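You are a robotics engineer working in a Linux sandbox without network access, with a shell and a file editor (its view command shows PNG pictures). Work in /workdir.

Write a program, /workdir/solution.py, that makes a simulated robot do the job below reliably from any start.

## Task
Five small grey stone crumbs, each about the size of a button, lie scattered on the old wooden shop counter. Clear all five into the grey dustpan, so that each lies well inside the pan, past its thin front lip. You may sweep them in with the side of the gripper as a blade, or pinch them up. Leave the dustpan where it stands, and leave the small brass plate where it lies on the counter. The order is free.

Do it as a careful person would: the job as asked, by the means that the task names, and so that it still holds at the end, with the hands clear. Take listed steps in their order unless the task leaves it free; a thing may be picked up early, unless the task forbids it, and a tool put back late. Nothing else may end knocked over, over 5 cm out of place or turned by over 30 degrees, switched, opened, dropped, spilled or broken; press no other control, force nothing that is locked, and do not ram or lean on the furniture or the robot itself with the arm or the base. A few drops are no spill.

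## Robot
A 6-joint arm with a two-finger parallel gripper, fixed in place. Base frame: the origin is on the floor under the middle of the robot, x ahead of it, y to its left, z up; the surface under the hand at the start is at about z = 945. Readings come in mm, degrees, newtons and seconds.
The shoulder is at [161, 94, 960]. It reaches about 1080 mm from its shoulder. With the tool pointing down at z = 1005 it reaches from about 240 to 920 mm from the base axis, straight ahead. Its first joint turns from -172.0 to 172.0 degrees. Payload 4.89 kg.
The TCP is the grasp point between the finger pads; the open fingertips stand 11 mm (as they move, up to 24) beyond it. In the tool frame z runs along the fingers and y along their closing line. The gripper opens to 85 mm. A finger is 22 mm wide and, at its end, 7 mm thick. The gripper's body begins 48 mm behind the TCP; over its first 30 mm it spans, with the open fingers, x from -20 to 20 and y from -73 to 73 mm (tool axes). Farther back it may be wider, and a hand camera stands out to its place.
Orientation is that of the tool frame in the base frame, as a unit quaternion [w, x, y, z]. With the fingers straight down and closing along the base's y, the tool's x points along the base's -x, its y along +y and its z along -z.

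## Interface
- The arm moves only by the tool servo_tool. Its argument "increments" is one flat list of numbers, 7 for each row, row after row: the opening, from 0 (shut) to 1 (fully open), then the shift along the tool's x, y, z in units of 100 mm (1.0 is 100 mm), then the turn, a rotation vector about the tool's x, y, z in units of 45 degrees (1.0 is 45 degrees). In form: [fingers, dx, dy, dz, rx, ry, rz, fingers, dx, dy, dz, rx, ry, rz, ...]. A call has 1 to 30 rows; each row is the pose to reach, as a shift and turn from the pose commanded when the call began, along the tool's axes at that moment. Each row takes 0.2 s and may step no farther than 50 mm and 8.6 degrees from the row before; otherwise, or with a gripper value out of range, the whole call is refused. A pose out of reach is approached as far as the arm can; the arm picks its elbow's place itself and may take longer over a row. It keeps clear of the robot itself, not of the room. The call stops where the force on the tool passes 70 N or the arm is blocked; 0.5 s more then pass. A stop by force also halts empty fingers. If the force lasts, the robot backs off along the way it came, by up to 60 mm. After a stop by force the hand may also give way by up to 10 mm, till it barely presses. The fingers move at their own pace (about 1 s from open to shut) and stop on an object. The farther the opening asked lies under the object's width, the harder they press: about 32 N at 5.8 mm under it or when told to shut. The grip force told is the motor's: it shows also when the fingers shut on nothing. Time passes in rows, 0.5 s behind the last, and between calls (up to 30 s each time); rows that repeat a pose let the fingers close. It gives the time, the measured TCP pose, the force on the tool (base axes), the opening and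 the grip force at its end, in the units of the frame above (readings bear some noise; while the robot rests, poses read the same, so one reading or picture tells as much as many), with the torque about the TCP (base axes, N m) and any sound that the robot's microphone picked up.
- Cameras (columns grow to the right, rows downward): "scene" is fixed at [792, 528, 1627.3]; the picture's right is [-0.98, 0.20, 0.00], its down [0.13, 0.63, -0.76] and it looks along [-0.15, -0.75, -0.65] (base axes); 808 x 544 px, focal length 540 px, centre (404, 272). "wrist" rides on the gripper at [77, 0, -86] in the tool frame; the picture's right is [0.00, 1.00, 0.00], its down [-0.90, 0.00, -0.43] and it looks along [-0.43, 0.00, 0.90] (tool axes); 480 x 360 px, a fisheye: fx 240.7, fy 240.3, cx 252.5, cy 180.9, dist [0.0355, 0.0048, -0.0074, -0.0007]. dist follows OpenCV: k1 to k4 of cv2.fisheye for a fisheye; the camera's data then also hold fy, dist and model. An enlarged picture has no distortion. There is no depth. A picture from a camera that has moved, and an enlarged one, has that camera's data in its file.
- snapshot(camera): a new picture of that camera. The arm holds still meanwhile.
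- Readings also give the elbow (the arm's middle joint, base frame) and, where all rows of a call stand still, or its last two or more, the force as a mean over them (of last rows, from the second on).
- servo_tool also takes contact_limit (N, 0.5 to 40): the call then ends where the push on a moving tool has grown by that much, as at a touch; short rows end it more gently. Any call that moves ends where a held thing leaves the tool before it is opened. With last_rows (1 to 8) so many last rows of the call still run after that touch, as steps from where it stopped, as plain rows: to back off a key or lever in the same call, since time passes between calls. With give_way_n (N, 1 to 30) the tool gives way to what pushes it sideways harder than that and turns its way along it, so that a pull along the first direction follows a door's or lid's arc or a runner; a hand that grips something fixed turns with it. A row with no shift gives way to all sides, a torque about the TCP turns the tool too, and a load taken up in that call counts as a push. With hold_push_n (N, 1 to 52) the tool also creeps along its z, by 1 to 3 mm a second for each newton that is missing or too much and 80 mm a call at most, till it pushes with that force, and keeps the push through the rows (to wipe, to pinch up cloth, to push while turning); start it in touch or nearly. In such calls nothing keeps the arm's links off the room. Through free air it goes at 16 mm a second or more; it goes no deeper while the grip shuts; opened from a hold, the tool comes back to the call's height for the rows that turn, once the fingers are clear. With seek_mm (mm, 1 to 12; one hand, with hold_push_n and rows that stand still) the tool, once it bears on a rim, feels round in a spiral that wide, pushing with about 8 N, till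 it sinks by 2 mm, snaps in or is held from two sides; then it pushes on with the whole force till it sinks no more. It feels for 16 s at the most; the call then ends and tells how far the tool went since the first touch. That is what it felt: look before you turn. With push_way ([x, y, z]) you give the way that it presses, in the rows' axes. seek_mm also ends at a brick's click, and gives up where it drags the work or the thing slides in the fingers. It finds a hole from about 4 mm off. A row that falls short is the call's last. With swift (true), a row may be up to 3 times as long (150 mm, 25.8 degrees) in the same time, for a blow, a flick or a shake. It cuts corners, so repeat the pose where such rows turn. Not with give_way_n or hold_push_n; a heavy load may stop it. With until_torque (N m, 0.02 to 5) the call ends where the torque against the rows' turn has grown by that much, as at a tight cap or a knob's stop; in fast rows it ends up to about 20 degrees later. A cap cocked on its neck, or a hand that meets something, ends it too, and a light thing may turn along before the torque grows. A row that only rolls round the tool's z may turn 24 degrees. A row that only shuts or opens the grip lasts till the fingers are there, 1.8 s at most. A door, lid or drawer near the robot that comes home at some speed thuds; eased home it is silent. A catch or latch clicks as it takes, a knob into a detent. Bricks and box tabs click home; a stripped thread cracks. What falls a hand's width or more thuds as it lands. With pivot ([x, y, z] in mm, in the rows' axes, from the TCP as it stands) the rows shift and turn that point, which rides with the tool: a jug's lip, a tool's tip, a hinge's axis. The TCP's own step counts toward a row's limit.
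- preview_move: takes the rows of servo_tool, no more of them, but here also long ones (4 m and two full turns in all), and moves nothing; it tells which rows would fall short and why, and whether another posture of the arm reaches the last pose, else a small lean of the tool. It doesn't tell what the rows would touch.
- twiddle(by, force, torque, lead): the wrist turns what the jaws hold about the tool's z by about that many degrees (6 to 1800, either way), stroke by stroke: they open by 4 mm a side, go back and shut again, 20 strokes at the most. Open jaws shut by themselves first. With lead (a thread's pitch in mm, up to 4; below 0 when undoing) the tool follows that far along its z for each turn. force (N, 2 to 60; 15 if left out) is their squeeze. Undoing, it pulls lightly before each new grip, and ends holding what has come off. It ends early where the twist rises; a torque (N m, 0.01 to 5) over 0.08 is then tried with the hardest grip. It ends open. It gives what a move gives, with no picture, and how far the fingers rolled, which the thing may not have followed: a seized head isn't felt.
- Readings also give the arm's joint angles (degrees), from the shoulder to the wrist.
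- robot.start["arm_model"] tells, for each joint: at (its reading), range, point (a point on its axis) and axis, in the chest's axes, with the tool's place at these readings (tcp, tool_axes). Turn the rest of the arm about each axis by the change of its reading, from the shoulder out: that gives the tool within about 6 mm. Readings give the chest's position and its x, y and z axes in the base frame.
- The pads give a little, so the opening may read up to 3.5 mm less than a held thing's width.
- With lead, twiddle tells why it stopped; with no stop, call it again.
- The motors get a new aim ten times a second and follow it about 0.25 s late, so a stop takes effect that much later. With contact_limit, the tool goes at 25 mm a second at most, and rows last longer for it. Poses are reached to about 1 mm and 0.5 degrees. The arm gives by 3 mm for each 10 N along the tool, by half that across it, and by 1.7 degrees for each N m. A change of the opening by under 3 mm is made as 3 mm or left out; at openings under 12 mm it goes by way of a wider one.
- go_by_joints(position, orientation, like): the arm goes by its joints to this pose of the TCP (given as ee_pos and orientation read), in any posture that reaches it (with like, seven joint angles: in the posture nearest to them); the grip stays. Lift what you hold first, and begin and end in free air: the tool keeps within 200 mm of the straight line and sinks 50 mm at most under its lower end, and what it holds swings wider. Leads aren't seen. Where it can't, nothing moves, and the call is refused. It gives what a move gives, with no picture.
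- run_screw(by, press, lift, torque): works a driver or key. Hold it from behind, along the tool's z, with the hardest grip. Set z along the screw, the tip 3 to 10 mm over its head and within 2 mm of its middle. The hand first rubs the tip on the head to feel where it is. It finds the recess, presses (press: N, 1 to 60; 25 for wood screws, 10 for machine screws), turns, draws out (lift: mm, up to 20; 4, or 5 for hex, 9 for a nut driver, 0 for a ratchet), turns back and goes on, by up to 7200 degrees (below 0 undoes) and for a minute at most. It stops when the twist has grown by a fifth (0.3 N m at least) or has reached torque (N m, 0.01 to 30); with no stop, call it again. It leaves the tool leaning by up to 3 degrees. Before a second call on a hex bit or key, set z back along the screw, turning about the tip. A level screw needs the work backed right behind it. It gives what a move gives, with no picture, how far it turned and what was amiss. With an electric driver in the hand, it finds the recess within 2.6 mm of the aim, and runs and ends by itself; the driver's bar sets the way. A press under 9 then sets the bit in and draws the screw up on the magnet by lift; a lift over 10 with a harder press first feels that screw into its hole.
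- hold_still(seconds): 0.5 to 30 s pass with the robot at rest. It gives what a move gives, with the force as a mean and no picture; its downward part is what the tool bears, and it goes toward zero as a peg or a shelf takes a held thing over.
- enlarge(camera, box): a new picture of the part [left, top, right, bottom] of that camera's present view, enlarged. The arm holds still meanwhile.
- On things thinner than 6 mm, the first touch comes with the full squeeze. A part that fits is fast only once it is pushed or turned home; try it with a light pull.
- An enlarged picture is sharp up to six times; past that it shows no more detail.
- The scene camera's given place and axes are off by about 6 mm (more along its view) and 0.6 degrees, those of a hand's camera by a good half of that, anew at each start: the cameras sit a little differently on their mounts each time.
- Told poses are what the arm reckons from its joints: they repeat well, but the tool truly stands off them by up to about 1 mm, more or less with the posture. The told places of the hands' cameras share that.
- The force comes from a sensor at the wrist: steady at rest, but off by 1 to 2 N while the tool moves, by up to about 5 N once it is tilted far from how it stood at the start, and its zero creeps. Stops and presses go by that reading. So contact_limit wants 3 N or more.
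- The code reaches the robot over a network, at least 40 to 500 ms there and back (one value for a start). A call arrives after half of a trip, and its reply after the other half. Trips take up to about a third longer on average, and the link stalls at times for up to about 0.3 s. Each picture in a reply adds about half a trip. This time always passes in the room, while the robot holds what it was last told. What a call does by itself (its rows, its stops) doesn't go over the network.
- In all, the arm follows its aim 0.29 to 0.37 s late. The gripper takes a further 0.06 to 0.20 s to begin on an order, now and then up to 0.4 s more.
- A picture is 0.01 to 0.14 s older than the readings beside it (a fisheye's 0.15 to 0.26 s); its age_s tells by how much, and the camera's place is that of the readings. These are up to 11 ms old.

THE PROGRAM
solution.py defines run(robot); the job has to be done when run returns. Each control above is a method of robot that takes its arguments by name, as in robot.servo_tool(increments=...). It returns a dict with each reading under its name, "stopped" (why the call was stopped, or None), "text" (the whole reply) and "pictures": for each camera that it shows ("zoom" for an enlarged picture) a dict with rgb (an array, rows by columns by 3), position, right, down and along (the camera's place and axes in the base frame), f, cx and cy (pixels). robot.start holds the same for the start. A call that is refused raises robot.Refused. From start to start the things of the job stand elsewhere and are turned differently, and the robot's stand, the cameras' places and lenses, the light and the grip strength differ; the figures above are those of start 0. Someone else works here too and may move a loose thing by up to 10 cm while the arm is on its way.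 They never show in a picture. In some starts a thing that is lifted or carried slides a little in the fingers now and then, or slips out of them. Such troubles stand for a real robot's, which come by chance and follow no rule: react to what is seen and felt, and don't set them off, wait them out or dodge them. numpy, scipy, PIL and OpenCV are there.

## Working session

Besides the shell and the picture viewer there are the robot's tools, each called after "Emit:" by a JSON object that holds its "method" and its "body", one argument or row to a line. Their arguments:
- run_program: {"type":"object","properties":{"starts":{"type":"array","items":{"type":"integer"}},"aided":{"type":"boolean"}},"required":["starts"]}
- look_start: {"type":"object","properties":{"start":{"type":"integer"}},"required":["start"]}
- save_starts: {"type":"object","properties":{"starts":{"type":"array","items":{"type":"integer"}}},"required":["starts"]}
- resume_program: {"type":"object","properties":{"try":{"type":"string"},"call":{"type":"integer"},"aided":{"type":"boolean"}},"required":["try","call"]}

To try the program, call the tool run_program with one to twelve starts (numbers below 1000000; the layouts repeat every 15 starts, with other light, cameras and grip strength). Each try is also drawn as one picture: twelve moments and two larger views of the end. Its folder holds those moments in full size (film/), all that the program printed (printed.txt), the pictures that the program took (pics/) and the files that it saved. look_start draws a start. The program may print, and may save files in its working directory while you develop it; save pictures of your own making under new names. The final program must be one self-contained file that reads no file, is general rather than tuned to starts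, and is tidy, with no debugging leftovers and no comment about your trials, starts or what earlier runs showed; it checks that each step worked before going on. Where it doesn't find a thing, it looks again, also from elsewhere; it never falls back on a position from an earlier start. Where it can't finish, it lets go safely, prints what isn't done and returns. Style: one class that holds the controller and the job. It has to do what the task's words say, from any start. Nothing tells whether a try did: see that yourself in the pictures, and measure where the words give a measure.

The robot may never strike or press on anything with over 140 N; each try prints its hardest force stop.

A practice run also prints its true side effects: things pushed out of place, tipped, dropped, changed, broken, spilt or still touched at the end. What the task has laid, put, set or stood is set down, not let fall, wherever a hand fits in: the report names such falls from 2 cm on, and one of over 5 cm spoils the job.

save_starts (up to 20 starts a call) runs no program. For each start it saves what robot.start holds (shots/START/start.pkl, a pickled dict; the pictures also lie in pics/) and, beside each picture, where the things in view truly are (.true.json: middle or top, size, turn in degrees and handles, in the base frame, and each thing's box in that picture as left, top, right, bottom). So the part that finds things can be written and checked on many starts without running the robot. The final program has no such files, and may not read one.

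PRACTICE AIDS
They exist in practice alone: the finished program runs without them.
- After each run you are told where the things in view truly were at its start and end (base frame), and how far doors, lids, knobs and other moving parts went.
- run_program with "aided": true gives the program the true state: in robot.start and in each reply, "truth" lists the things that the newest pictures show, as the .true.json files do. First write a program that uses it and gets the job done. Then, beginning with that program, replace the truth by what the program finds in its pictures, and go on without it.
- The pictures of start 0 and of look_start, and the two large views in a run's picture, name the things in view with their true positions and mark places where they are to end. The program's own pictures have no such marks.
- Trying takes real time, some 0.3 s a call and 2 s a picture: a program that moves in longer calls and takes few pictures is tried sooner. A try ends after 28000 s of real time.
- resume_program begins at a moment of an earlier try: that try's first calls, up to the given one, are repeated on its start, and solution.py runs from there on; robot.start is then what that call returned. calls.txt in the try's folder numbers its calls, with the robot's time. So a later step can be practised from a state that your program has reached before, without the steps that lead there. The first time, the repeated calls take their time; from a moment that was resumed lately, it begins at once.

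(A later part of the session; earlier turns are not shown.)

```bash
cd /workdir && cat dev/B.py
```

```text
    # ---------------------------------------------------------------- crumbs

    @staticmethod
    def crumb_of(points, peak=0.0):
        """A crumb's outline, middle, length and width from points on its edges."""
        outline = cv2.convexHull(points.astype(np.float32))[:, 0].astype(float)
        angles = np.radians(np.arange(0, 180, 10))
        directions = np.stack([np.cos(angles), np.sin(angles)])
        spans = outline @ directions
        middles, sizes = (spans.max(axis=0) + spans.min(axis=0)) / 2, np.ptp(spans, axis=0)
        return SimpleNamespace(outline=outline, xy=2 * (directions * middles).mean(axis=1),
                               length=sizes.max(), width=sizes.min(),
                               axis=directions[:, sizes.argmax()], peak=peak)

    def crumbs_of(self, points, peak):
        """One crumb, or two that touch, or none if the points have another shape."""
        crumbs = [self.crumb_of(points, peak)]
        whole = crumbs[0]
        if whole.length > CRUMB_MAX_LENGTH and whole.width > 15 and peak > 2 * FAINT:
            ahead = (points - whole.xy) @ whole.axis > 0
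            crumbs = [self.crumb_of(half, peak) for half in (points[ahead], points[~ahead])]
        return [crumb for crumb in crumbs
                if crumb.width > 8 and 13 < crumb.length <= CRUMB_MAX_LENGTH]

    @staticmethod
    def crispness(view, free):
        """The strength of sharp edges at each pixel, in units of the grain nearby."""
        level = np.log(view.rgb.mean(axis=-1) + 20)
        detail = cv2.GaussianBlur(level, (0, 0), 1.2) - cv2.GaussianBlur(level, (0, 0), 3.6)
        edges = np.hypot(cv2.Sobel(detail, -1, 1, 0), cv2.Sobel(detail, -1, 0, 1))
        grain = ndimage.percentile_filter(edges[::8, ::8], 35, size=17)
        grain = np.maximum(grain, 0.7 * np.percentile(edges[free], 35))
        return edges / (cv2.resize(grain, edges.shape[::-1]) + 1e-4)

    def stone_on_pan(self, view, xy, free, pixel):
        """Pixels over the pan that are neither its grey floor nor its dark lip."""
        floor = free & self.over_pan(xy, -4)
        if floor.sum() * pixel ** 2 < 300:
            return np.zeros_like(floor)
        light, blue, _ = self.colours(cv2.GaussianBlur(view.rgb, (0, 0), 1.0 / pixel))
        stone = (floor & (blue - self.counter_blue[view.camera] < 0.6 * PAN_BLUENESS)
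                 & (light > 0.6 * np.median(light[free])))
        core = ndimage.distance_transform_edt(stone) > 4.5 / pixel
        return core if not core.any() else stone & (ndimage.distance_transform_edt(~core) < 6.5 / pixel)

    def find_crumbs(self, view):
        """The crumbs in an enlarged picture; the wrist camera also notes the brass plate.

        Crumbs have the counter's colour, but crisp edges; stains and shadows are blurred.
        """
        rays = self.rays(view, *np.indices(view.rgb.shape[:2])[::-1])
        xy = self.along_rays(view, rays, 4.0)
        xy = self.along_rays(view, rays, 4.0 + PAN_FLOOR * self.over_pan(xy))
        free = self.unhidden(view, self.at_height(xy, 4.0)) & self.over_counter(xy, -10)
        if free.sum() < 5000:
            return []
        middle = self.at_height(np.median(xy[free], axis=0), 0.0)
        pixel = np.linalg.norm(middle - view.position) / view.f
        blue = self.colours(cv2.GaussianBlur(view.rgb, (0, 0), 2.0))[1] - self.counter_blue[view.camera]
        wood = ndimage.binary_erosion(free & (blue > -0.17) & (blue < 0.11), iterations=6)
        edges = wood * self.crispness(view, free)
        if view.camera == "wrist":
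            brass = ndimage.binary_opening(free & (blue < -0.25), iterations=2)
            self.brass = np.vstack([self.brass, xy[brass][::20]])
            edges[self.stone_on_pan(view, xy, free, pixel)] = 3 * FAINT

        labels, count = ndimage.label(edges > 4.2, np.ones((3, 3)))
        strong = ndimage.maximum(edges, labels, np.arange(count + 1)) > 6.5
        lines = (strong & (np.bincount(labels.ravel()) > 12))[labels] & (labels > 0)
        groups, _ = ndimage.label(ndimage.distance_transform_edt(~lines) < 2.5 / pixel)
        crumbs = []
        for number in np.unique(groups[lines]):
            group = lines & (groups == number)
            peak = np.percentile(edges[group], 95)
            parts, _ = ndimage.label(group & (edges > 0.27 * peak), np.ones((3, 3)))
            crisp = (np.bincount(parts.ravel()) > 12)[parts] & (parts > 0)
            if peak > FAINT and crisp.sum() * pixel > 60:
                crumbs += self.crumbs_of(xy[crisp], peak)
        return crumbs

    def crumbs_about(self, xy, half):
        """The crumbs in the wrist camera's enlarged picture of the place about `xy`."""
        (tcp, tool), (first_tcp, first_tool) = self.pose(), self.first_pose
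        lens = self.first_views["wrist"]
        point = first_tcp + (first_tool * tool.inv()).apply(self.at_height(xy, 0.0) - tcp)
        size = np.array(lens.rgb.shape[1::-1])
        reach = min(lens.f * np.arctan2(half, np.linalg.norm(point - lens.position)), size.min() / 2)
        centre = np.clip(self.project(lens, point), reach, size - reach)
        return self.find_crumbs(self.look("wrist", [*(centre - reach), *(centre + reach)]))

    def is_inside(self, xy, depth=WELL_INSIDE):
        return self.over_pan(xy) and self.to_pan(xy)[0] < depth

    def note(self, crumbs):
        """Put crumbs on the list to fetch, in place of earlier sightings of them."""
        for crumb in crumbs:
            self.loose = [other for other in self.loose if np.linalg.norm(other.xy - crumb.xy) > 18]
            self.loose.append(crumb)

    def worth_a_visit(self, crumbs):
        """Those crumbs of a distant look that are to be fetched, the surest last."""
        return sorted((crumb for crumb in crumbs
                       if crumb.peak > CLEAR and self.radius(crumb.xy) < WORK_RADIUS
                       and not self.is_inside(crumb.xy)
                       and len(self.failed_yaws(crumb.xy)) < MAX_PINCHES_AT_A_PLACE
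                       and all(np.linalg.norm(crumb.xy - xy) > 15 for xy in self.bare)),
                      key=lambda crumb: crumb.peak)

    def failed_yaws(self, xy):
        return np.array([yaw for place, yaw in self.failures if np.linalg.norm(place - xy) < 25])

    # ---------------------------------------------------------------- moving

    @staticmethod
    def tool_frame(yaw, lean):
        """Fingers down, closing across `yaw`; a lean points them ahead, for more reach."""
        return Rotation.from_euler("ZY", [yaw, np.pi - lean])

    def posture(self, xy, height, yaw, lean, back=0.0):
        """The fingertips so high over a place, and then drawn back along the tool."""
        tips = self.at_height(xy, height + FINGER_HALF_WIDTH * np.sin(lean))
        tcp = tips - (TIP_LENGTH + back) * self.tool_frame(yaw, lean).apply(UP)
        return np.array([*tcp, yaw, lean])

    def present_posture(self):
        tcp, tool = self.pose()
        closing, along = tool.apply([[0, 1, 0], UP])
        swing = np.arctan2(-closing[0], closing[1]) - self.bearing(tcp)
        yaw = self.bearing(tcp) + (swing + np.pi) % (2 * np.pi) - np.pi
        return np.array([*tcp, yaw, np.arctan2(along[:2] @ self.turn(yaw)[:, 0], -along[2])])

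    def fingertips(self):
        """The place of the fingertips and the height of their lowest corner."""
        tcp, tool = self.pose()
        tips = tcp + tool.apply([0, 0, TIP_LENGTH])
        return tips[:2], tips[2] - COUNTER_Z - abs(tool.apply([FINGER_HALF_WIDTH, 0, 0])[2])

    def stretch(self, posture):
        """How far upper arm and forearm have to span for a posture."""
        along = self.tool_frame(*posture[3:]).apply(UP)
        wrist = posture[:3] - WRIST_BACK * along - SHOULDER
        aside = np.arcsin(min(WRIST_SIDE / np.hypot(*wrist[:2]), 1.0))
        outward, sideways = self.turn(np.arctan2(wrist[1], wrist[0]) - aside).T
        offset = np.cross(along, [*sideways, 0.0])
        joint = wrist - WRIST_OUT * offset / np.linalg.norm(offset)
        return np.hypot(joint[:2] @ outward, joint[2])

    def lean_for(self, xy, yaw, stations, least=0.0, most=36.0):
        """The least lean that reaches each (height, back) station over a place, or None."""
        for lean in np.radians(np.arange(least, most, 1.5)):
            if all(self.stretch(self.posture(xy, height, yaw, lean, back)) < MAX_STRETCH
                   for height, back in stations):
                return lean
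        return None

    def move(self, posture, step=40.0, **options):
        """Go straight to a posture. False after a touch, a lost crumb or a short fall."""
        held = self.holding()
        for _ in range(5):
            here, (tcp, tool) = self.present_posture(), self.pose()
            change = posture - here
            count = 1 + int(max(np.linalg.norm(change[:3]) / step,
                                np.linalg.norm(change[3:]) / TURN_PER_ROW))
            rows = []
            for between in np.linspace(here, posture, count + 1)[1:ROWS_PER_CALL + 1]:
                shift = tool.inv().apply(between[:3] - tcp) / 100
                turn = (tool.inv() * self.tool_frame(*between[3:])).as_rotvec() / (np.pi / 4)
                rows += [self.opening / FULL_OPENING, *shift.tolist(), *turn.tolist()]
            self.state = self.robot.servo_tool(increments=rows, **options)
            stopped = self.state["stopped"]
            if (held and not self.holding()) or (stopped and "left the tool" not in stopped):
                return False
            if not stopped and count <= ROWS_PER_CALL:
                break
        return np.linalg.norm(self.pose()[0] - posture[:3]) < 6

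    def rise(self, distance, **options):
        return self.move(self.present_posture() + [0, 0, distance, 0, 0], **options)

    def set_opening(self, opening):
        self.opening = float(min(opening, FULL_OPENING))
        self.state = self.robot.servo_tool(increments=[self.opening / FULL_OPENING] + [0.0] * 6)

    def withdraw(self):
        """Draw the hand back along the fingers until it is clear of the pan."""
        posture, (_, height) = self.present_posture(), self.fingertips()
        if height < CLOSE_LOOK - 15:
            posture[:3] -= (CLOSE_LOOK - height) * self.pose()[1].apply(UP)
            self.move(posture)

    def hover(self, xy, distance, least_lean=0.0):
        """Bring the open hand over a place, to look at it."""
        normal, _, far = self.counter
        xy = xy - normal * max(xy @ normal - far + 130, 0)
        yaw = self.bearing(xy)
        lean = self.lean_for(xy, yaw, [(0, distance)], least_lean, 48)
        self.withdraw()
        self.opening = FULL_OPENING
        return lean is not None and self.move(self.posture(xy, 0, yaw, lean, distance))

    # ---------------------------------------------------------------- searching

    def work_area(self, spacing, margin=0.0):
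        """A grid of places on the counter within the arm's reach."""
        normal, near, far = self.counter
        grid = np.array(list(product(np.arange(near + margin, far - margin, spacing),
                                     np.arange(-WORK_RADIUS, WORK_RADIUS, spacing))))
        places = grid @ [normal, [-normal[1], normal[0]]]
        return places[(self.radius(places) > 300) & (self.radius(places) < WORK_RADIUS)]

    def find_pan(self):
        """Find the counter and the pan, with the hand swung aside if they are hidden."""
        for swing in np.radians([0, 25, -25]):
            xy = SHOULDER[:2] + self.turn(swing) @ (self.home[:2] - SHOULDER[:2])
            if swing or self.pan is not None:
                self.withdraw()
                self.move(np.array([*xy, self.home[2], self.home[3] + swing, self.home[4]]))
            for camera in ("scene", "wrist"):
                view = self.look(camera)
                pan = self.fit_pan(view) if self.counter or self.find_counter(view) else None
                if pan is not None:
                    self.pan = pan
                    return True
        return False

    def scan_scene(self):
        """Go over the counter in overlapping enlargements of the scene camera."""
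        lens = self.first_views["scene"]
        size = np.array(lens.rgb.shape[1::-1])
        pixels = self.project(lens, self.at_height(self.work_area(25), 0.0))
        found = []
        for tile in product(range(5), repeat=2):
            corner = size * tile * 3 / 16
            if (abs(pixels - corner - size / 8) < size * 3 / 32).all(axis=1).any():
                found += self.find_crumbs(self.look("scene", [*corner, *(corner + size / 4)]))
        self.note(self.worth_a_visit(crumb for crumb in found if not self.over_pan(crumb.xy)))
        self.loose = self.loose[len(self.inside) - CRUMBS - 2:]

    def look_around(self, xy):
        if self.hover(xy, WIDE_LOOK):
            self.note(self.worth_a_visit(self.crumbs_about(xy, 150)))

    def look_in_pan(self):
        """Measure the pan from above and count what lies in it. False if it is not there."""
        middle = self.from_pan([PAN_LENGTH / 2, 0])
        if not self.hover(middle, PAN_LOOK, least_lean=15):
            return False
        pan = self.fit_pan(self.look("wrist"), self.pan)
        if pan is None:
            return False
        self.pan = pan
        crumbs = self.crumbs_about(middle, 180)
        self.inside = [crumb for crumb in crumbs if self.is_inside(crumb.xy)]
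        self.loose = [crumb for crumb in self.loose if not self.over_pan(crumb.xy)]
        self.note(self.worth_a_visit(crumbs))
        return True

    def check_pan(self):
        return self.look_in_pan() or (self.find_pan() and self.look_in_pan())

    def take_stock(self):
        """Find everything from afar, then set those places right by a close look at the pan."""
        if not self.find_pan():
            return False
        self.scan_scene()
        seen_from_afar, rough = list(self.loose), self.from_pan(PAN_MIDDLE)
        if not self.check_pan():
            return False
        shift = self.from_pan(PAN_MIDDLE) - rough
        if np.linalg.norm(shift) < 45:
            self.scene_shift[:2] = shift
            normal, near, far = self.counter
            self.counter = normal, near + shift @ normal, far + shift @ normal
            for crumb in seen_from_afar:
                crumb.xy, crumb.outline = crumb.xy + shift, crumb.outline + shift
        sightings, self.loose = self.loose, []
        self.note(sightings)
        return True

    def searches(self):
        """Ever more thorough looks for missing crumbs; it yields after each of them."""
        for _ in range(2):
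            self.check_pan()
            self.scan_scene()
            yield True
            self.move(self.home)
            self.scan_scene()
            yield True
            places = list(self.work_area(210, margin=90))
            while places:
                here = self.fingertips()[0]
                self.look_around(places.pop(np.linalg.norm(places - here, axis=1).argmin()))
                yield True
            self.bare.clear()

    # ---------------------------------------------------------------- planning

    def pan_height(self, xy, margin):
        """The greatest height of the pan within `margin` of each place."""
        x, y = np.moveaxis(self.to_pan(xy), -1, 0)
        body = self.over_pan(xy, margin)
        wall = body & ((x < margin) | (abs(y) > PAN_HALF_WIDTH - margin))
        handle = (x > -HANDLE_LENGTH - margin) & (x < margin + 5) & (abs(y) < HANDLE_HALF_WIDTH + margin)
        return np.max([wall * np.interp(x - margin, WALL_X, WALL_HEIGHT),
                       handle * HANDLE_HEIGHT[1]], axis=0)

    def hand_fits(self, posture, opening):
        """Whether the hand stays clear of the pan's walls and handle, and of the room's wall."""
        finger = opening / 2 + FINGER_THICKNESS
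        # Height over the fingertips, extent along the tool's x, half extent along its y.
        layers = ((3, -11, 11, finger), (20, -11, 11, finger + 1), (43, -14, 14, finger + 24),
                  (62, -20, 20, 73), (92, -45, 105, 73))
        local = np.concatenate([
            list(product(np.linspace(front, rear, 5), np.linspace(-half, half, 19), [TIP_LENGTH - up]))
            for up, front, rear, half in layers])
        points = posture[:3] + self.tool_frame(*posture[3:]).apply(local)
        normal, _, far = self.counter
        return ((points[:, 2] > COUNTER_Z + self.pan_height(points[:, :2], 5)).all()
                and (points[:, :2] @ normal).max() < far - 35)

    def neighbours(self, crumb):
        """Points of the brass plate and of all other crumbs."""
        return np.vstack([self.brass] + [other.outline for other in self.loose + self.inside
                                         if np.linalg.norm(other.xy - crumb.xy) > 10])

    def plan_grasp(self, crumb, yaws):
        """The best pinch: across the crumb's width, upright, clear, and unlike failed ones."""
        floor = PAN_FLOOR * self.over_pan(crumb.xy)
        stations = [(CRUMB_HEIGHT + CARRY_CLEARANCE, 0), (0, CLOSE_LOOK)]
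        others, failed = self.neighbours(crumb), self.failed_yaws(crumb.xy)
        grasps = []
        for yaw in yaws:
            turn = self.turn(yaw)
            across = (crumb.outline - crumb.xy) @ turn[:, 1]
            opening = np.ptp(across) + OPENING_SPARE
            lean = self.lean_for(crumb.xy, yaw, stations)
            if lean is None:
                continue
            low_corner = min(25 * lean, 5)    # leaning pads reach lowest at their near corner
            for offset in (0, -5, 5, -10, 10):
                xy = crumb.xy + turn @ [low_corner + offset, (across.max() + across.min()) / 2]
                lean = self.lean_for(xy, yaw, stations)
                if lean is None or not self.hand_fits(self.posture(xy, floor, yaw, lean), opening):
                    continue
                gaps = abs((others - xy) @ turn) - [FINGER_HALF_WIDTH, opening / 2 + FINGER_THICKNESS]
                crowding = 5 - gaps.max(axis=1).min(initial=5)
                likeness = np.exp(-(np.sin(yaw - failed) / 0.35) ** 2).sum()
                cost = opening + 25 * lean + 0.4 * abs(offset) + 2 * crowding + 7 * likeness
                grasps.append(SimpleNamespace(xy=xy, yaw=yaw, lean=lean, opening=opening,
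                                              floor=floor, cost=cost))
                break
        return min(grasps, key=lambda grasp: grasp.cost, default=None)

    def plan_slide(self, crumb):
        """A clear shift along the counter that brings a far crumb nearer, or None."""
        others = self.neighbours(crumb)
        for swerve in np.radians([0, 25, -25, 50, -50]):
            shift = -75 * self.turn(self.bearing(crumb.xy) + swerve)[:, 0]
            way = crumb.xy + np.linspace(0.3, 1, 6)[:, None] * shift
            if (self.over_counter(way, 60).all() and not self.over_pan(way, 40).any()
                    and not self.pan_height(way, 50).any()
                    and np.linalg.norm(others[:, None] - way, axis=-1).min(initial=99) > 32):
                return shift
        return None

    def plan_set_down(self):
        """A free spot deep in the pan, where the hand fits and need hardly lean."""
        opening = self.state["width"] + OPENING_SPARE
        spots = []
        for x, y, twist in product(range(50, 115, 10), range(-75, 76, 15), np.radians([0, 45, -45])):
            xy = self.from_pan([x, y])
            yaw = self.bearing(xy) + twist
            room = min([np.linalg.norm(crumb.xy - xy) for crumb in self.inside + self.loose] + [50])
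            spots.append(SimpleNamespace(xy=xy, yaw=yaw, cost=0.15 * x + 0.03 * abs(y)
                                         + 3 * abs(twist) - 2 * room))
        best = None
        for spot in sorted(spots, key=lambda spot: spot.cost):
            if best is not None and spot.cost > best.cost:
                break
            spot.lean = self.lean_for(spot.xy, spot.yaw, [(35, 0), (0, CLOSE_LOOK)])
            if spot.lean is not None and self.hand_fits(
                    self.posture(spot.xy, PAN_FLOOR - 2, spot.yaw, spot.lean), opening + 6):
                spot.cost += 30 * spot.lean
                if best is None or spot.cost < best.cost:
                    best = spot
        return best

    def carry_height(self, first, last):
        """How high the fingertips have to be on the straight way between two places."""
        way = np.linspace(first, last, 3 + int(np.linalg.norm(last - first) / 20))[1:]
        over_crumbs = CRUMB_HEIGHT + PAN_FLOOR * self.over_pan(way, 20).any()
        return max(over_crumbs, self.pan_height(way, 30).max()) + CARRY_CLEARANCE

    def plan_route(self, spot):
        """Postures to the spot by a low way: round the handle and the walls, in by the front."""
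        here = self.present_posture()
        stops = [SimpleNamespace(xy=self.fingertips()[0], yaw=here[3], lean=here[4]), spot]
        for xy in self.from_pan(list(product((-172, -45, 165, 195, 250), (-165, -75, 0, 75, 165)))):
            lean = self.lean_for(xy, self.bearing(xy), [(40, 0)], most=28)
            if lean is not None and self.over_counter(xy, 35) and self.hand_fits(
                    self.posture(xy, 25, self.bearing(xy), lean), self.state["width"]):
                stops.append(SimpleNamespace(xy=xy, yaw=self.bearing(xy), lean=lean))
        heights = np.array([[self.carry_height(a.xy, b.xy) for b in stops] for a in stops])
        lengths = np.array([[np.linalg.norm(a.xy - b.xy) for b in stops] for a in stops])
        _, before = shortest_path(30 + lengths + 0.9 * (heights - CRUMB_HEIGHT - CARRY_CLEARANCE) ** 2,
                                  indices=0, return_predecessors=True)
        route, last = [], 1
        while last != 0:
            first = before[last]
            route[:0] = [self.posture(stop.xy, heights[first, last], stop.yaw, stop.lean)
                         for stop in (stops[first], stops[last])]
            last = first
        return route

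    # ---------------------------------------------------------------- the job

    def approach(self, xy):
        """Hover over the crumb near `xy`, ready to pinch it. None if there is none to take."""
        if not self.hover(xy, CLOSE_LOOK):
            return None
        if not self.calibrated:
            self.calibrate_wrist_camera()
        grasp = None
        for _ in range(4):
            crumbs = [crumb for crumb in self.crumbs_about(xy, 80)
                      if not self.is_inside(crumb.xy, WELL_INSIDE - 15)]
            self.note(self.worth_a_visit(crumbs))
            crumbs = [crumb for crumb in crumbs
                      if np.linalg.norm(crumb.xy - xy) < (80 if crumb.peak > CLEAR else 30)]
            if not crumbs:
                return None
            crumb = min(crumbs, key=lambda crumb: np.linalg.norm(crumb.xy - xy))
            self.loose = [other for other in self.loose if np.linalg.norm(other.xy - crumb.xy) > 25]
            if grasp is not None and np.linalg.norm(crumb.xy - xy) < 6:
                return crumb, self.plan_grasp(crumb, [grasp.yaw]) or grasp
            xy = crumb.xy
            grasp = self.plan_grasp(crumb, self.bearing(xy) + np.radians(np.arange(-90, 90, 7.5)))
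            if grasp is None or len(self.failed_yaws(xy)) >= MAX_PINCHES_AT_A_PLACE:
                self.bare.append(xy)
                return None
            self.opening = grasp.opening
            if not self.move(self.posture(grasp.xy, 0, grasp.yaw, grasp.lean, CLOSE_LOOK)):
                return None
        return None

    def feel_down(self, place, floor):
        """Lower the fingertips onto the surface. False if they meet something higher."""
        if not self.move(self.posture(place.xy, floor + CRUMB_HEIGHT + 3, place.yaw, place.lean)):
            return False
        self.move(self.posture(place.xy, floor - 5, place.yaw, place.lean), contact_limit=3)
        return self.fingertips()[1] < floor + 4.5

    def pinch(self, crumb, grasp):
        """Pinch the crumb and lift it. One that is too far for a good hold is drawn nearer."""
        self.opening = grasp.opening
        too_far = grasp.lean > np.radians(5) and len(self.failed_yaws(crumb.xy)) % 2 == 1
        slide = self.plan_slide(crumb) if too_far else None
        if self.feel_down(grasp, grasp.floor):
            if grasp.floor:
                self.rise(2.0)    # fingers that press on the pan would drag it as they shut
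            self.set_opening(0)
            if self.holding() and slide is not None:
                self.move(self.present_posture() + [*slide, 1.5, 0, 0], step=12)
                crumb = self.crumb_of(crumb.outline + self.fingertips()[0] - grasp.xy, crumb.peak)
            elif self.holding() and self.rise(CRUMB_HEIGHT + CARRY_CLEARANCE + 2, step=12):
                return True
            self.let_go()
        self.failures.append((grasp.xy, grasp.yaw))
        self.note([crumb])
        return False

    def let_go(self):
        """Set down what the hand holds right where it is, and open the fingers a little."""
        if self.holding():
            self.rise(-self.fingertips()[1] - 3, contact_limit=3)
            self.rise(2.0)
            self.set_opening(self.state["width"] + OPENING_SPARE)
        self.withdraw()

    def follow_pan(self):
        """Make sure by the scene camera that the pan still stands where it stood."""
        pan = self.fit_pan(self.look("scene"), self.pan)
        if pan is not None and np.linalg.norm(pan[:2] - self.pan[:2]) > 30:
            self.pan = pan

    def carry(self):
        """Carry the held crumb low over the counter to a free spot in the pan."""
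        self.follow_pan()
        spot = self.plan_set_down()
        if spot is not None:
            for posture in self.plan_route(spot):
                far_enough = np.linalg.norm(posture[:3] - self.pose()[0]) > 2.5
                if far_enough and not self.move(posture, step=30):
                    break

    def fetch(self, xy):
        """Take the crumb near `xy` to the pan, and see where it has ended up."""
        found = self.approach(xy)
        if found is None:
            self.bare.append(xy)
            self.look_around(xy)
        elif self.pinch(*found):
            self.carry()
            place = self.fingertips()[0]
            self.let_go()
            if self.over_pan(place, 60):
                self.check_pan()
            if not self.over_pan(place, -30):
                self.bare = [xy for xy in self.bare if np.linalg.norm(xy - place) > 150]
                self.look_around(place)

    def clear_crumbs(self):
        searches, fetches = self.searches(), 0
        while len(self.inside) < CRUMBS and fetches < MAX_FETCHES:
            if self.loose:
                before = len(self.inside)
                self.fetch(self.loose.pop().xy)
                fetches += 1
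                if len(self.inside) > before:
                    searches = self.searches()
            elif not next(searches, False):
                break

    def run(self):
        try:
            if self.take_stock():
                self.clear_crumbs()
            else:
                print("Not done: the dustpan was not found.")
        except self.robot.Refused as refusal:
            print(f"The robot refused a call: {refusal}")
        self.let_go()
        if len(self.inside) < CRUMBS:
            print(f"Not done: {CRUMBS - len(self.inside)} of the crumbs are not in the pan.")
        else:
            print("All five crumbs lie inside the dustpan.")


def run(robot):
    CrumbClearer(robot).run()
```

```bash
cd /workdir && cat dev/W.py dev/X0.py dev/X1.py dev/summ.py
```

```text
# ---- dev wrapper
import time as _time
class Dev(CrumbClearer):
    def __init__(self, robot):
        self.f = open('log.txt', 'w'); self.truth = robot.start.get('truth'); self.npic = 0
        self.all_truth = {}
        self.upd(self.truth)
        class R:
            Refused = robot.Refused; start = robot.start
            def servo_tool(_, **k): return robot.servo_tool(**k)
            def snapshot(_, **k):
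                r = robot.snapshot(**k); self.upd(r.get('truth')); self.npic += 1; return r
            def enlarge(_, **k):
                r = robot.enlarge(**k); self.upd(r.get('truth')); self.npic += 1; return r
        super().__init__(R())
    def upd(self, tr):
        for t in tr or []: self.all_truth[(t['name'], tuple(t['size']))] = t
    def p(self, *a):
        print('%5.1f' % self.state['clock'], *a, file=self.f, flush=True)
    def err(self, xy):
        L = [t for t in self.all_truth.values() if 'lump' in t['name']]
        if not L: return ''
        t = min(L, key=lambda t: np.linalg.norm(xy - t['centre'][:2]))
        return 'e%s' % np.round(xy - t['centre'][:2]).astype(int)
    def cs(self, cr):
        return ' '.join('(%d,%d p%d %dx%d %s)' % (*c.xy, c.peak, c.length, c.width, self.err(c.xy)) for c in cr)
    def move(self, posture, **k):
        ok = super().move(posture, **k); s = self.state
        if not ok or k.get('contact_limit'):
            self.p('   move', np.round(posture[:3]), np.degrees(posture[3:]).round(), 'ok' if ok else 'NO', 'tip h %.1f' % self.fingertips()[1], 'w', s['width'], 'F', s['force'], (s['stopped'] or '')[:40], 'str %.0f' % self.stretch(posture))
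        return ok
    def set_opening(self, o):
        super().set_opening(o); s = self.state
        self.p('   fingers', round(o), 'w', s['width'], 'F', s['force'], 'tip h %.1f' % self.fingertips()[1])
    def scan_scene(self):
        n = self.npic; super().scan_scene(); self.p('SCAN', self.npic - n, self.cs(self.loose))
    def crumbs_about(self, xy, half):
        r = super().crumbs_about(xy, half); self.p('  see', half, xy.round(), 'pic', self.npic, self.cs(r)); return r
    def look_in_pan(self):
        r = super().look_in_pan()
        e = ''
        for t in self.all_truth.values():
            if t['name'] == 'dustpan': e = np.round([*(self.from_pan([42, 0]) - t['centre'][:2]), (np.degrees(self.pan[2]) - t['yaw'] + 180) % 360 - 180], 1)
        self.p('PAN', r, self.pan.round(2), e, 'lean %.0f' % np.degrees(self.present_posture()[4]), 'inside', [self.to_pan(c.xy).round().astype(int).tolist() for c in self.inside]); return r
    def calibrate_wrist_camera(self):
        super().calibrate_wrist_camera(); self.p('CAL', self.calibrated, self.camera_shift.round(1), 'pic', self.npic, 'scene', self.scene_shift.round(), self.counter_blue)
    def fetch(self, xy):
        self.p('FETCH', xy.round(), 'r %.0f' % self.radius(xy)); super().fetch(xy)
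    def pinch(self, crumb, g):
        self.p(' pinch', g.xy.round(), 'twist %.0f lean %.0f open %.0f cost %.0f' % (np.degrees(g.yaw - self.bearing(g.xy)), np.degrees(g.lean), g.opening, g.cost))
        r = super().pinch(crumb, g); self.p(' PINCHED' if r else ' PINCHFAIL', self.state['width']); return r
    def follow_pan(self):
        a = self.pan.copy(); p = self.fit_pan(self.look('scene'), self.pan)
        self.p('  follow', None if p is None else (p - a).round(2))
        if p is not None and np.linalg.norm(p[:2] - a[:2]) > 30: self.pan = p; self.p('PANMOVED')
    def plan_route(self, spot):
        r = super().plan_route(spot)
        self.p('  route', [(*self.to_pan(p[:2]).round().astype(int).tolist(), int(p[2] - 969)) for p in r[1::2]], 'lean %.0f' % np.degrees(spot.lean)); return r
    def carry(self):
        super().carry()
        if not self.holding(): self.p(' LOST', self.to_pan(self.fingertips()[0]).round())
    def run(self):
        super().run(); self.p('END inside', len(self.inside), 'pics', self.npic)

def run(robot):
    Dev(robot).run()


class Exp(CrumbClearer):
    def __init__(self, robot):
        super().__init__(robot); self.f = open('log.txt', 'w'); self.T = {}; self.upd(robot.start)
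        self.counter = np.array([.707, -.707]), 0, 2000
        t = self.T['dustpan']; y = np.radians(t['yaw'])
        self.pan = np.array([*(np.array(t['centre'][:2]) - 42 * np.array([np.cos(y), np.sin(y)])), y])
    def upd(self, r):
        for t in r['truth']: self.T[int(t['size'][0]) if 'lump' in t['name'] else t['name']] = t
    def see(self, cam='wrist'):
        self.upd(self.robot.snapshot(camera=cam))
    def p(self, *a): print(*a, file=self.f, flush=True)
    def xy(self, k): return np.array(self.T[k]['centre'][:2])
    def wrap(self, yaw, xy):
        b = self.bearing(xy); return (yaw - b + np.pi / 2) % np.pi - np.pi / 2 + b
    def straddle(self, k, off, opening=42):
        while True:
            xy = self.xy(k); yaw = self.wrap(np.radians(self.T[k]['yaw'] + off), xy)
            lean = self.lean_for(xy, yaw, [(30, 0), (0, 60)], most=45)
            self.opening = opening
            self.move(self.posture(xy, 0, yaw, lean, 30 if np.linalg.norm(self.fingertips()[0] - xy) < 30 else 70)); self.see()
            dyaw = (np.radians(self.T[k]['yaw'] + off) - yaw + np.pi / 2) % np.pi - np.pi / 2
            if np.linalg.norm(self.xy(k) - xy) < 8 and abs(dyaw) < 0.6:
                xy = self.xy(k); yaw += dyaw; break
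        g = SimpleNamespace(xy=xy, yaw=yaw, lean=lean)
        self.feel_down(g, 0)
        return g
    def brief(self):
        s = self.state
        return 'w%.1f g%.0f Fz%.1f h%.1f' % (s['width'], s['gripper_force'], s['force'][2], self.fingertips()[1])
    def squeeze(self, asked, mode):
        tr = []
        def go(o):
            self.set_opening(max(o, 0)); s = self.state
            tr.append('%.1f>%.1f/%.0f' % (o, s['width'], s['gripper_force']))
            return s['width'], s['gripper_force']
        if mode == 'F':
            go(0); return tr
        w, f = go(asked)
        for _ in range(4):
            if f > 12 or w < 12: break
            asked = min(asked - 3.1, w - 2.5) if f < 2.5 else w - 3.2
            w, f = go(asked)
        if mode == 'L' and f > 12:
            under = 0.5
            for _ in range(4):
                self.set_opening(w + 3.5); w1, f = go(w - under)
                if 2 <= f <= 11: break
                under += 0.3 if f < 2 else -0.4
        return tr
    def run(self):
        rng = np.random.default_rng(int(abs(self.home[0] * 100 + self.home[1] * 7)))
        for k in (29, 32, 27, 24, 30):
            if self.radius(self.xy(k)) > 835: continue
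            trials = list(product((-55, -40, 0, 45, 60) if k in (29, 32) else (-50, 0, 55), 'LMF'))
            for i in rng.permutation(len(trials)):
                off, mode = trials[i]
                t = self.T[k]['size']; a = np.radians(off); est = np.hypot(t[0] * np.sin(a), t[1] * np.cos(a))
                g = self.straddle(k, off, est + 12); tilt = self.T[k]['tilt']
                tr = self.squeeze(est - 4, mode)
                a = self.brief()
                self.rise(26); self.move(self.present_posture() + [-30, 0, 0, 0, 0], step=4); b = self.brief()
                up = self.state['gripper_force'] > 1.5 and self.state['width'] > 5
                self.p('R', k, off, mode, tilt, 'UP' if up else '--', a, b, *tr)
                self.move(self.present_posture() + [30, 0, 0, 0, 0])
                if up:
                    self.rise(-15); self.rise(-20, contact_limit=3); self.set_opening(est + 12); self.rise(25)
            self.rise(50)

def run(robot):
    Exp(robot).run()
import sys,re,glob
for d in sorted(sum([glob.glob(a) for a in sys.argv[1:]],[])):
    print('==',d); out=[]; last=''
    for l in open(d+'/log.txt'):
        t=l[6:].strip()
        if t.startswith('see 80'): last=t
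        if t.startswith('pinch'):
            m=re.search(r'\[\s*(-?\d+)\.\s+(-?\d+)\.\] twist (-?\d+) lean (\d+) open (\d+)',t); cur='(%s,%s t%s l%s o%s'%m.groups(); first=True
        elif t.startswith('fingers 0 '): cur+=' w'+t.split()[3]
        elif t.startswith('PINCHED'): out.append(cur+' OK)')
        elif t.startswith('PINCHFAIL'): out.append(cur+' x)')
        elif t.startswith('LOST'): out.append('\n'+t)
        elif t.startswith(('PAN','CAL','END')): out.append('\n'+l[:150].strip()+'\n')
        elif t.startswith('SCAN'): out.append('\n'+l[:250].strip()+'\n')
        elif t.startswith('see 150'): out.append('W')
    print(' '.join(out).replace('\n \n','\n'))
```

```bash
cd /workdir && ls runs | tail -30; cat dev/pm3.py; for d in runs/015*; do echo $d; grep ' L ' $d/log.txt | head -12; done | cut -c1-170 | head -60
```

```text
007_start6
007_start8
007_start9
009_start0
009_start2
009_start7
010_start0
010_start2
011_start0
011_start2
012_start2
013_start12
013_start13
013_start14
013_start3
013_start5
013_start6
013_start8
013_start9
014_start12
014_start2
014_start4
014_start5
014_start9
015_start0
015_start12
015_start13
015_start2
015_start5
015_start8
import glob,sys,collections
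D=collections.defaultdict(list); tot=collections.Counter()
for f in sorted(glob.glob(sys.argv[1]+'/log.txt')):
    for l in open(f):
        t=l.split()
        if t[0]!='R': continue
        k,off,mode,tilt,up=int(t[1]),int(t[2]),t[3],int(t[4]),t[5]=='UP'
        if tilt>20: continue
        D[k,off,mode].append('%s%.0f/%s'%('+' if up else '.',float(t[6][1:]),t[7][1:])); tot[mode,up]+=1
for k,off in sorted({x[:2] for x in D}):
    print('%d %3d'%(k,off),' | '.join(m+' '+' '.join(D[k,off,m]).ljust(42) for m in 'LMF'))
print(tot)
runs/015_start0
R 29 -55 L 0 UP w20.5 g2 Fz3.2 h-0.7 w20.5 g2 Fz0.4 h23.7 22.6>22.8/0 19.5>29.0/1 16.4>20.5/19 20.0>20.5/0 19.7>20.5/0 19.4>20.5/2
R 29 -40 L 0 UP w20.5 g2 Fz-0.7 h-0.8 w20.5 g3 Fz-0.3 h25.0 20.6>20.8/0 17.5>20.5/16 20.0>20.5/1 19.7>20.5/1 19.4>20.5/2
R 29 0 L 0 -- w17.5 g1 Fz0.1 h0.9 w16.8 g0 Fz-0.3 h26.6 17.0>18.5/16 18.0>18.2/0 17.7>18.2/0 17.4>18.2/0 17.1>17.5/1
R 29 60 L 0 UP w22.8 g3 Fz0.0 h-0.6 w22.8 g4 Fz0.0 h23.8 23.2>23.8/1 20.1>23.1/18 22.6>22.8/0 22.3>22.8/2 22.0>22.8/3
R 29 45 L 0 -- w22.4 g8 Fz4.0 h-0.8 w22.1 g0 Fz-0.4 h24.2 21.3>22.4/2 18.2>22.4/16 21.9>22.4/8
R 32 45 L 0 UP w20.8 g3 Fz1.2 h-0.5 w20.8 g3 Fz0.4 h25.5 23.9>24.4/1 20.8>21.1/1 17.7>20.8/18 20.3>20.8/0 20.0>20.8/2 19.7>20.8/3
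R 32 -40 L 0 UP w24.1 g3 Fz0.1 h-0.0 w24.1 g3 Fz0.8 h23.7 23.1>24.4/30 23.9>24.1/0 23.6>24.1/0 23.3>24.1/2 23.0>24.1/3
R 32 -55 L 0 -- w24.8 g2 Fz1.6 h0.2 w24.1 g0 Fz0.6 h23.5 25.3>26.1/2 22.2>25.7/19 25.2>25.1/0 24.9>25.1/0 24.6>25.1/0 24.3>24.8/2
R 32 60 L 0 UP w20.8 g8 Fz1.1 h-0.8 w20.8 g7 Fz0.5 h25.2 26.0>26.4/1 22.9>21.4/7 18.2>20.8/18 20.3>20.8/8
R 32 0 L 0 -- w19.1 g3 Fz1.6 h-0.3 w18.2 g0 Fz0.2 h25.4 19.0>19.5/0 15.9>18.8/18 18.3>19.1/3
R 27 0 L 0 UP w17.5 g8 Fz4.0 h-0.6 w17.5 g8 Fz0.3 h24.7 15.0>17.5/19 17.0>17.5/1 16.7>17.5/8
R 27 55 L 0 -- w19.5 g2 Fz0.6 h2.1 w18.8 g0 Fz0.7 h25.0 20.7>22.8/12 19.6>20.8/17 20.3>20.5/0 20.0>20.1/1 19.7>20.1/0 19.4>19.5/2
runs/015_start12
R 29 0 L 106 UP w9.9 g9 Fz4.1 h-1.6 w9.9 g9 Fz0.6 h23.3 17.0>17.3/1 13.9>12.5/0 10.0>9.9/9
R 29 45 L 106 -- w9.9 g1 Fz4.1 h-1.8 w10.9 g0 Fz-0.1 h22.4 21.3>21.6/0 18.2>16.8/0 14.3>14.7/0 11.2>9.9/1
R 29 -55 L 171 UP w24.3 g3 Fz0.3 h-2.0 w24.3 g3 Fz-0.2 h24.1 22.6>24.3/24 23.8>24.0/1 23.5>24.3/1 23.2>24.0/2 22.9>24.3/3
R 29 -40 L 171 UP w23.7 g3 Fz3.7 h-1.8 w23.7 g2 Fz0.3 h23.3 20.6>23.7/18 23.2>23.7/1 22.9>23.7/2 22.6>23.7/1 22.3>23.7/3
R 29 60 L 171 UP w21.6 g3 Fz0.5 h-1.7 w21.6 g2 Fz0.5 h22.7 23.2>23.2/1 20.1>28.8/2 17.0>21.6/18 21.1>21.6/1 20.8>21.6/3
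R 32 0 L 0 -- w19.2 g3 Fz1.5 h-1.1 w17.6 g0 Fz0.7 h23.9 19.0>19.5/2 15.9>19.2/18 18.7>19.5/1 18.4>19.2/2 18.1>19.2/3
R 32 -40 L 0 UP w24.8 g3 Fz3.9 h-1.4 w24.3 g2 Fz0.9 h23.3 23.1>24.3/5 21.1>24.3/18 23.8>24.8/3
R 32 60 L 0 UP w20.8 g2 Fz0.7 h-1.1 w20.8 g3 Fz1.0 h24.9 26.0>26.4/1 22.9>24.0/0 19.8>20.8/3 17.6>20.8/18 20.3>20.8/0 20.0>20.8/2
R 32 45 L 0 UP w20.8 g3 Fz0.5 h-1.2 w20.8 g2 Fz0.4 h23.3 23.9>24.3/1 20.8>21.1/2 17.7>20.8/18 20.3>20.8/0 20.0>20.8/3
R 32 -55 L 0 -- w24.8 g2 Fz0.9 h-0.7 w24.0 g0 Fz0.6 h22.7 25.3>25.9/1 22.2>25.6/17 25.1>25.3/0 24.8>25.3/0 24.5>24.8/2
R 27 55 L 0 -- w12.8 g0 Fz0.7 h6.3 w12.8 g0 Fz0.5 h32.7 20.7>22.4/5 19.2>19.5/1 16.1>16.0/3 12.8>14.7/16 14.2>14.1/0 13.9>14.1/0 13.6>14.1/0 13.3>12.8/0
R 27 0 L 0 UP w17.3 g3 Fz4.5 h-1.3 w17.3 g2 Fz0.8 h23.8 15.0>17.3/18 16.8>17.3/3
runs/015_start13
R 29 0 L 0 -- w19.1 g2 Fz1.2 h0.2 w18.4 g0 Fz0.5 h26.3 17.0>18.9/16 18.4>19.1/2
R 29 45 L 0 -- w24.4 g4 Fz8.5 h-0.1 w22.1 g0 Fz0.2 h25.6 21.3>22.3/4 19.1>22.3/17 21.8>24.4/4
R 29 60 L 0 UP w23.2 g3 Fz0.4 h0.3 w23.2 g3 Fz0.0 h24.7 23.2>23.7/0 20.1>23.2/20 22.7>23.2/0 22.4>23.2/3
R 29 -55 L 0 -- w20.5 g2 Fz0.1 h0.6 w19.6 g0 Fz0.8 h24.8 22.6>22.3/1 19.5>20.7/4 17.5>20.7/17 20.2>20.5/0 19.9>20.5/2
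R 29 -40 L 0 UP w20.5 g3 Fz3.6 h-0.0 w20.5 g3 Fz0.5 h24.9 20.6>20.7/0 17.5>20.5/19 20.0>20.5/3
R 32 45 L 0 UP w21.2 g3 Fz0.4 h0.4 w21.2 g3 Fz0.2 h25.8 23.9>24.4/0 20.8>21.2/1 17.7>20.7/19 20.2>21.2/3
R 32 -55 L 0 -- w25.3 g2 Fz0.9 h0.5 w24.4 g0 Fz0.7 h24.2 25.3>25.5/10 22.3>25.5/19 25.0>25.3/0 24.7>25.3/2
R 32 -40 L 0 UP w24.8 g7 Fz4.5 h-0.1 w24.8 g6 Fz0.1 h24.5 23.1>24.8/7 21.6>24.4/17 23.9>24.8/7
R 32 0 L 0 -- w19.1 g3 Fz0.7 h0.2 w18.4 g0 Fz-0.3 h25.9 19.0>19.6/2 15.9>19.1/20 18.6>19.1/1 18.3>19.1/3
R 32 60 L 0 UP w20.5 g2 Fz0.4 h1.2 w20.0 g2 Fz0.1 h24.1 26.0>26.5/1 22.9>21.6/6 18.4>21.2/18 20.7>20.5/0 20.4>20.5/0 20.1>20.5/0 19.8>20.5/2
R 27 55 L 0 -- w20.5 g2 Fz1.7 h2.1 w19.6 g0 Fz1.3 h25.2 20.7>28.3/0 17.6>21.6/18 21.1>20.7/0 20.8>20.7/0 20.5>20.7/0 20.2>20.5/2
R 27 0 L 0 UP w17.7 g3 Fz4.5 h0.2 w17.7 g3 Fz0.6 h25.4 15.0>17.7/18 17.2>17.7/3
runs/015_start2
R 29 -55 L 0 UP w20.0 g3 Fz-0.1 h0.3 w20.0 g3 Fz0.2 h25.7 22.6>23.2/1 19.5>20.5/1 16.4>20.0/17 19.5>20.0/2 19.2>20.0/3
R 29 0 L 0 -- w18.9 g4 Fz0.7 h0.4 w17.7 g0 Fz0.2 h26.6 17.0>17.9/14 17.4>18.9/4
R 29 -40 L 0 UP w20.5 g5 Fz3.9 h0.1 w20.5 g5 Fz0.2 h24.7 20.6>20.5/0 17.5>20.5/17 20.0>20.5/5
R 29 45 L 0 -- w22.3 g4 Fz4.2 h0.2 w20.5 g0 Fz0.0 h24.3 21.3>22.3/3 19.1>22.3/15 21.8>22.3/4
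R 29 60 L 0 UP w22.8 g2 Fz0.2 h0.2 w22.8 g2 Fz0.6 h24.5 23.2>23.2/1 20.1>23.2/17 22.7>22.8/0 22.4>22.8/0 22.1>22.8/2
R 32 45 L 0 UP w20.7 g4 Fz-0.2 h0.1 w20.7 g3 Fz-0.2 h24.3 23.9>24.8/1 20.8>21.2/6 18.0>21.2/16 20.7>20.7/0 20.4>20.7/2 20.1>20.7/4
R 32 0 L 0 -- w19.1 g2 Fz4.0 h0.1 w18.4 g0 Fz0.0 h24.8 19.0>20.0/2 15.9>19.1/17 18.6>19.1/2
R 32 -40 L 0 UP w24.4 g3 Fz0.2 h0.1 w24.4 g2 Fz-0.2 h24.5 23.1>24.4/28 23.9>24.4/1 23.6>24.4/3
R 32 -55 L 0 -- w25.3 g2 Fz0.3 h0.8 w23.9 g0 Fz0.2 h23.8 25.3>26.0/1 22.2>25.5/17 25.0>25.3/0 24.7>25.3/0 24.4>25.3/2
R 32 60 L 0 UP w20.7 g3 Fz0.5 h0.3 w20.7 g3 Fz-0.1 h23.9 26.0>26.0/1 22.9>21.6/4 18.4>21.2/17 20.7>20.7/0 20.4>20.7/0 20.1>20.7/1 19.8>20.7/3
R 27 -50 L 0 UP w21.2 g3 Fz0.0 h0.3 w21.2 g3 Fz0.6 h25.9 20.0>21.2/28 20.7>21.2/0 20.4>21.2/3
R 27 55 L 0 -- w22.3 g5 Fz2.1 h0.4 w20.5 g0 Fz0.7 h27.2 20.7>20.7/21 20.2>22.3/5
runs/015_start5
R 29 0 L 0 -- w21.2 g2 Fz0.7 h0.3 w17.5 g0 Fz-0.4 h26.6 17.0>18.5/16 18.0>19.2/1 17.7>17.2/14 18.1>18.8/1 17.8>21.2/2
R 29 45 L 0 -- w22.5 g8 Fz2.9 h0.2 w22.5 g0 Fz0.3 h24.6 21.3>22.5/3 19.3>22.5/16 22.0>22.5/8
R 29 -40 L 0 UP w20.5 g8 Fz3.9 h0.3 w20.5 g8 Fz0.4 h25.1 20.6>20.8/0 17.5>20.5/16 20.0>20.5/8
R 29 60 L 0 UP w23.2 g3 Fz0.3 h0.2 w23.2 g2 Fz0.0 h25.5 23.2>23.2/14 22.7>23.5/1 22.4>23.2/1 22.1>23.2/3
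R 29 -55 L 0 -- w20.0 g2 Fz0.6 h0.2 w20.0 g2 Fz0.4 h25.8 22.6>22.8/0 19.5>20.8/13 20.3>20.8/0 20.0>20.5/0 19.7>20.5/0 19.4>20.0/2
R 32 60 L 0 UP w21.2 g3 Fz1.0 h0.1 w21.2 g3 Fz-0.6 h25.8 26.0>26.0/1 22.9>21.5/9 18.3>20.5/19 20.0>20.8/1 19.7>20.8/22 20.1>21.2/3
R 32 0 L 0 -- w19.2 g2 Fz1.1 h0.4 w18.0 g0 Fz0.3 h27.0 19.0>19.2/1 15.9>19.2/16 18.7>19.2/0 18.4>19.2/2 18.1>19.2/2
```

```bash
cd /workdir && cat dev/t2.py dev/common.py dev/t1.py; ls runs/009*/ runs/009*/pics | head -40
```

```text
import sys,time; sys.path.insert(0,'dev')
from common import *
from types import SimpleNamespace
import cur as S
out=[];ims=[];fp={'tile':[], 'z1':[], 'low':[]}
for n,L in logs():
    s=int(n.split('start')[1]); st=pickle.load(open(f'shots/{s}/start.pkl','rb'))
    j=S.CrumbClearer(SimpleNamespace(start=st)); v=j.prepare(st['pictures']['scene'],'scene')
    j.find_counter(v); j.pan=j.fit_pan(v)
    seenpan=False
    for tag,pic,tr,ee,q,w in L:
        if tag!='tile': j.state=dict(st,ee_pos=ee,orientation=q,width=w)
        if tag=='pan' and not seenpan:
            seenpan=True
            j.pan=j.fit_pan(j.prepare(pic,'wrist'),j.pan)
        if tag in('tile','z1','low'):
            v=j.prepare(pic,'scene' if tag=='tile' else 'wrist')
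            t0=time.time(); cr=j.find_crumbs(v); dt=time.time()-t0
            T=[t for t in (L[0][2] if tag=='tile' else tr) if 'lump' in t['name']]
            tol=45 if tag=='tile' else 12
            for t in T:
                uv=j.project(v,np.array(t['centre'])); h,w_=v.rgb.shape[:2]
                if tag!='tile' and t is not nearest(tr,ee): continue
                if not(45<uv[0]<w_-45 and 45<uv[1]<h-45): continue
                m=[c for c in cr if np.linalg.norm(c.xy-t['centre'][:2])<tol]
                if not m:
                    if tag!='low': print('MISS',n,tag,t['centre'])
                    continue
                c=min(m,key=lambda c:np.linalg.norm(c.xy-t['centre'][:2]))
                out.append((list(fp).index(tag),c.peak,c.length-t['size'][0],c.width-t['size'][1],len(m)))
            for c in cr:
                if min([np.linalg.norm(c.xy-t['centre'][:2]) for t in T]+[999])>tol+8: fp[tag].append(round(c.peak))
o=np.array(out); np.set_printoptions(precision=1,suppress=True); print()
for k in (0,1,2): print((o[:,0]==k).sum(),np.percentile(o[o[:,0]==k][:,1:],[0,5,50,95,100],axis=0).T)
print({k:sorted(v) for k,v in fp.items()})
import pickle,glob,numpy as np,cv2,json
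def logs(pats=('runs/004*','runs/007*')):
    for p in pats:
        for d in sorted(glob.glob(p)):
            yield d.split('/')[-1], pickle.load(open(d+'/log.pkl','rb'))
def project(pic,P):
    d=np.asarray(P,float)-pic['position']
    x,y,z=d@pic['right'],d@pic['down'],d@pic['along']
    if pic.get('model')=='fisheye':
        r=np.hypot(x,y)+1e-9; t=np.arctan2(r,z); k=pic['dist']
        s=t*(1+k[0]*t**2+k[1]*t**4+k[2]*t**6+k[3]*t**8)/r
        return np.stack([pic['cx']+pic['f']*x*s,pic['cy']+pic['fy']*y*s],-1)
    z=np.maximum(z,1e-3)
    return np.stack([pic['cx']+pic['f']*x/z,pic['cy']+pic['f']*y/z],-1)
def rect(pic,c,half,res,z,yaw=0):
    g=np.arange(-half,half,res); X,Y=np.meshgrid(g,g)
    ca,sa=np.cos(yaw),np.sin(yaw)
    P=np.stack([c[0]+ca*X-sa*Y,c[1]+sa*X+ca*Y,X*0+z],-1)
    uv=project(pic,P).astype(np.float32)-0.5
    return cv2.remap(pic['rgb'],uv[...,0],uv[...,1],cv2.INTER_LINEAR)
def grid(ims,n):
    ims=list(ims)
    while len(ims)%n: ims.append(ims[0]*0)
    return np.vstack([np.hstack(ims[i:i+n]) for i in range(0,len(ims),n)])
def nearest(tr,ee):
    L=[t for t in tr if 'lump' in t['name']]
    return min(L,key=lambda t:np.hypot(t['centre'][0]-ee[0],t['centre'][1]-ee[1]))
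import sys,time; sys.path.insert(0,'dev')
from common import *
from types import SimpleNamespace
import importlib
S=importlib.import_module(sys.argv[1])
rows=[];ims=[]
for s in sorted(int(d.split('/')[1]) for d in glob.glob('shots/*')):
    st=pickle.load(open(f'shots/{s}/start.pkl','rb'))
    th=json.load(open(f'shots/{s}/pics/000_scene.true.json'))['things']
    pan=[t for t in th if t['name']=='dustpan'][0]
    j=S.CrumbClearer(SimpleNamespace(start=st)); v=j.prepare(st['pictures']['scene'],'scene')
    t0=time.time(); ok=j.find_counter(v); t1=time.time(); p=j.fit_pan(v); t2=time.time()
    n,a,b=j.counter
    L=np.array([t['centre'][:2] for t in th if 'lump' in t['name']])@n
    e='None' if p is None else np.round([*(j.from_pan([42,0],p)-pan['centre'][:2]),(np.degrees(p[2])-pan['yaw']+180)%360-180]).astype(int)
    rows.append('%3d %d ang %5.1f %4d w %4d lump %3d %3d pan %s'%(s,ok,np.degrees(np.arctan2(n[1],n[0])),a,b-a,L.min()-a,b-L.max(),e))
rows=[r.ljust(58) for r in rows]
for i in range(0,len(rows),2): print(*rows[i:i+2])
print(t1-t0,t2-t1)
runs/009_start0/:
calls.txt
film
film.png
log.txt
pics
printed.txt
solution.py

runs/009_start0/pics:
000_scene.json
000_scene.png
000_wrist.json
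000_wrist.png
001_scene.json
001_scene.png
002_zoom.json
002_zoom.png
003_zoom.json
003_zoom.png
004_zoom.json
004_zoom.png
005_zoom.json
005_zoom.png
006_zoom.json
006_zoom.png
007_zoom.json
007_zoom.png
008_zoom.json
008_zoom.png
009_zoom.json
009_zoom.png
010_zoom.json
010_zoom.png
012_zoom.json
012_zoom.png
013_zoom.json
013_zoom.png
014_zoom.json
014_zoom.png
```

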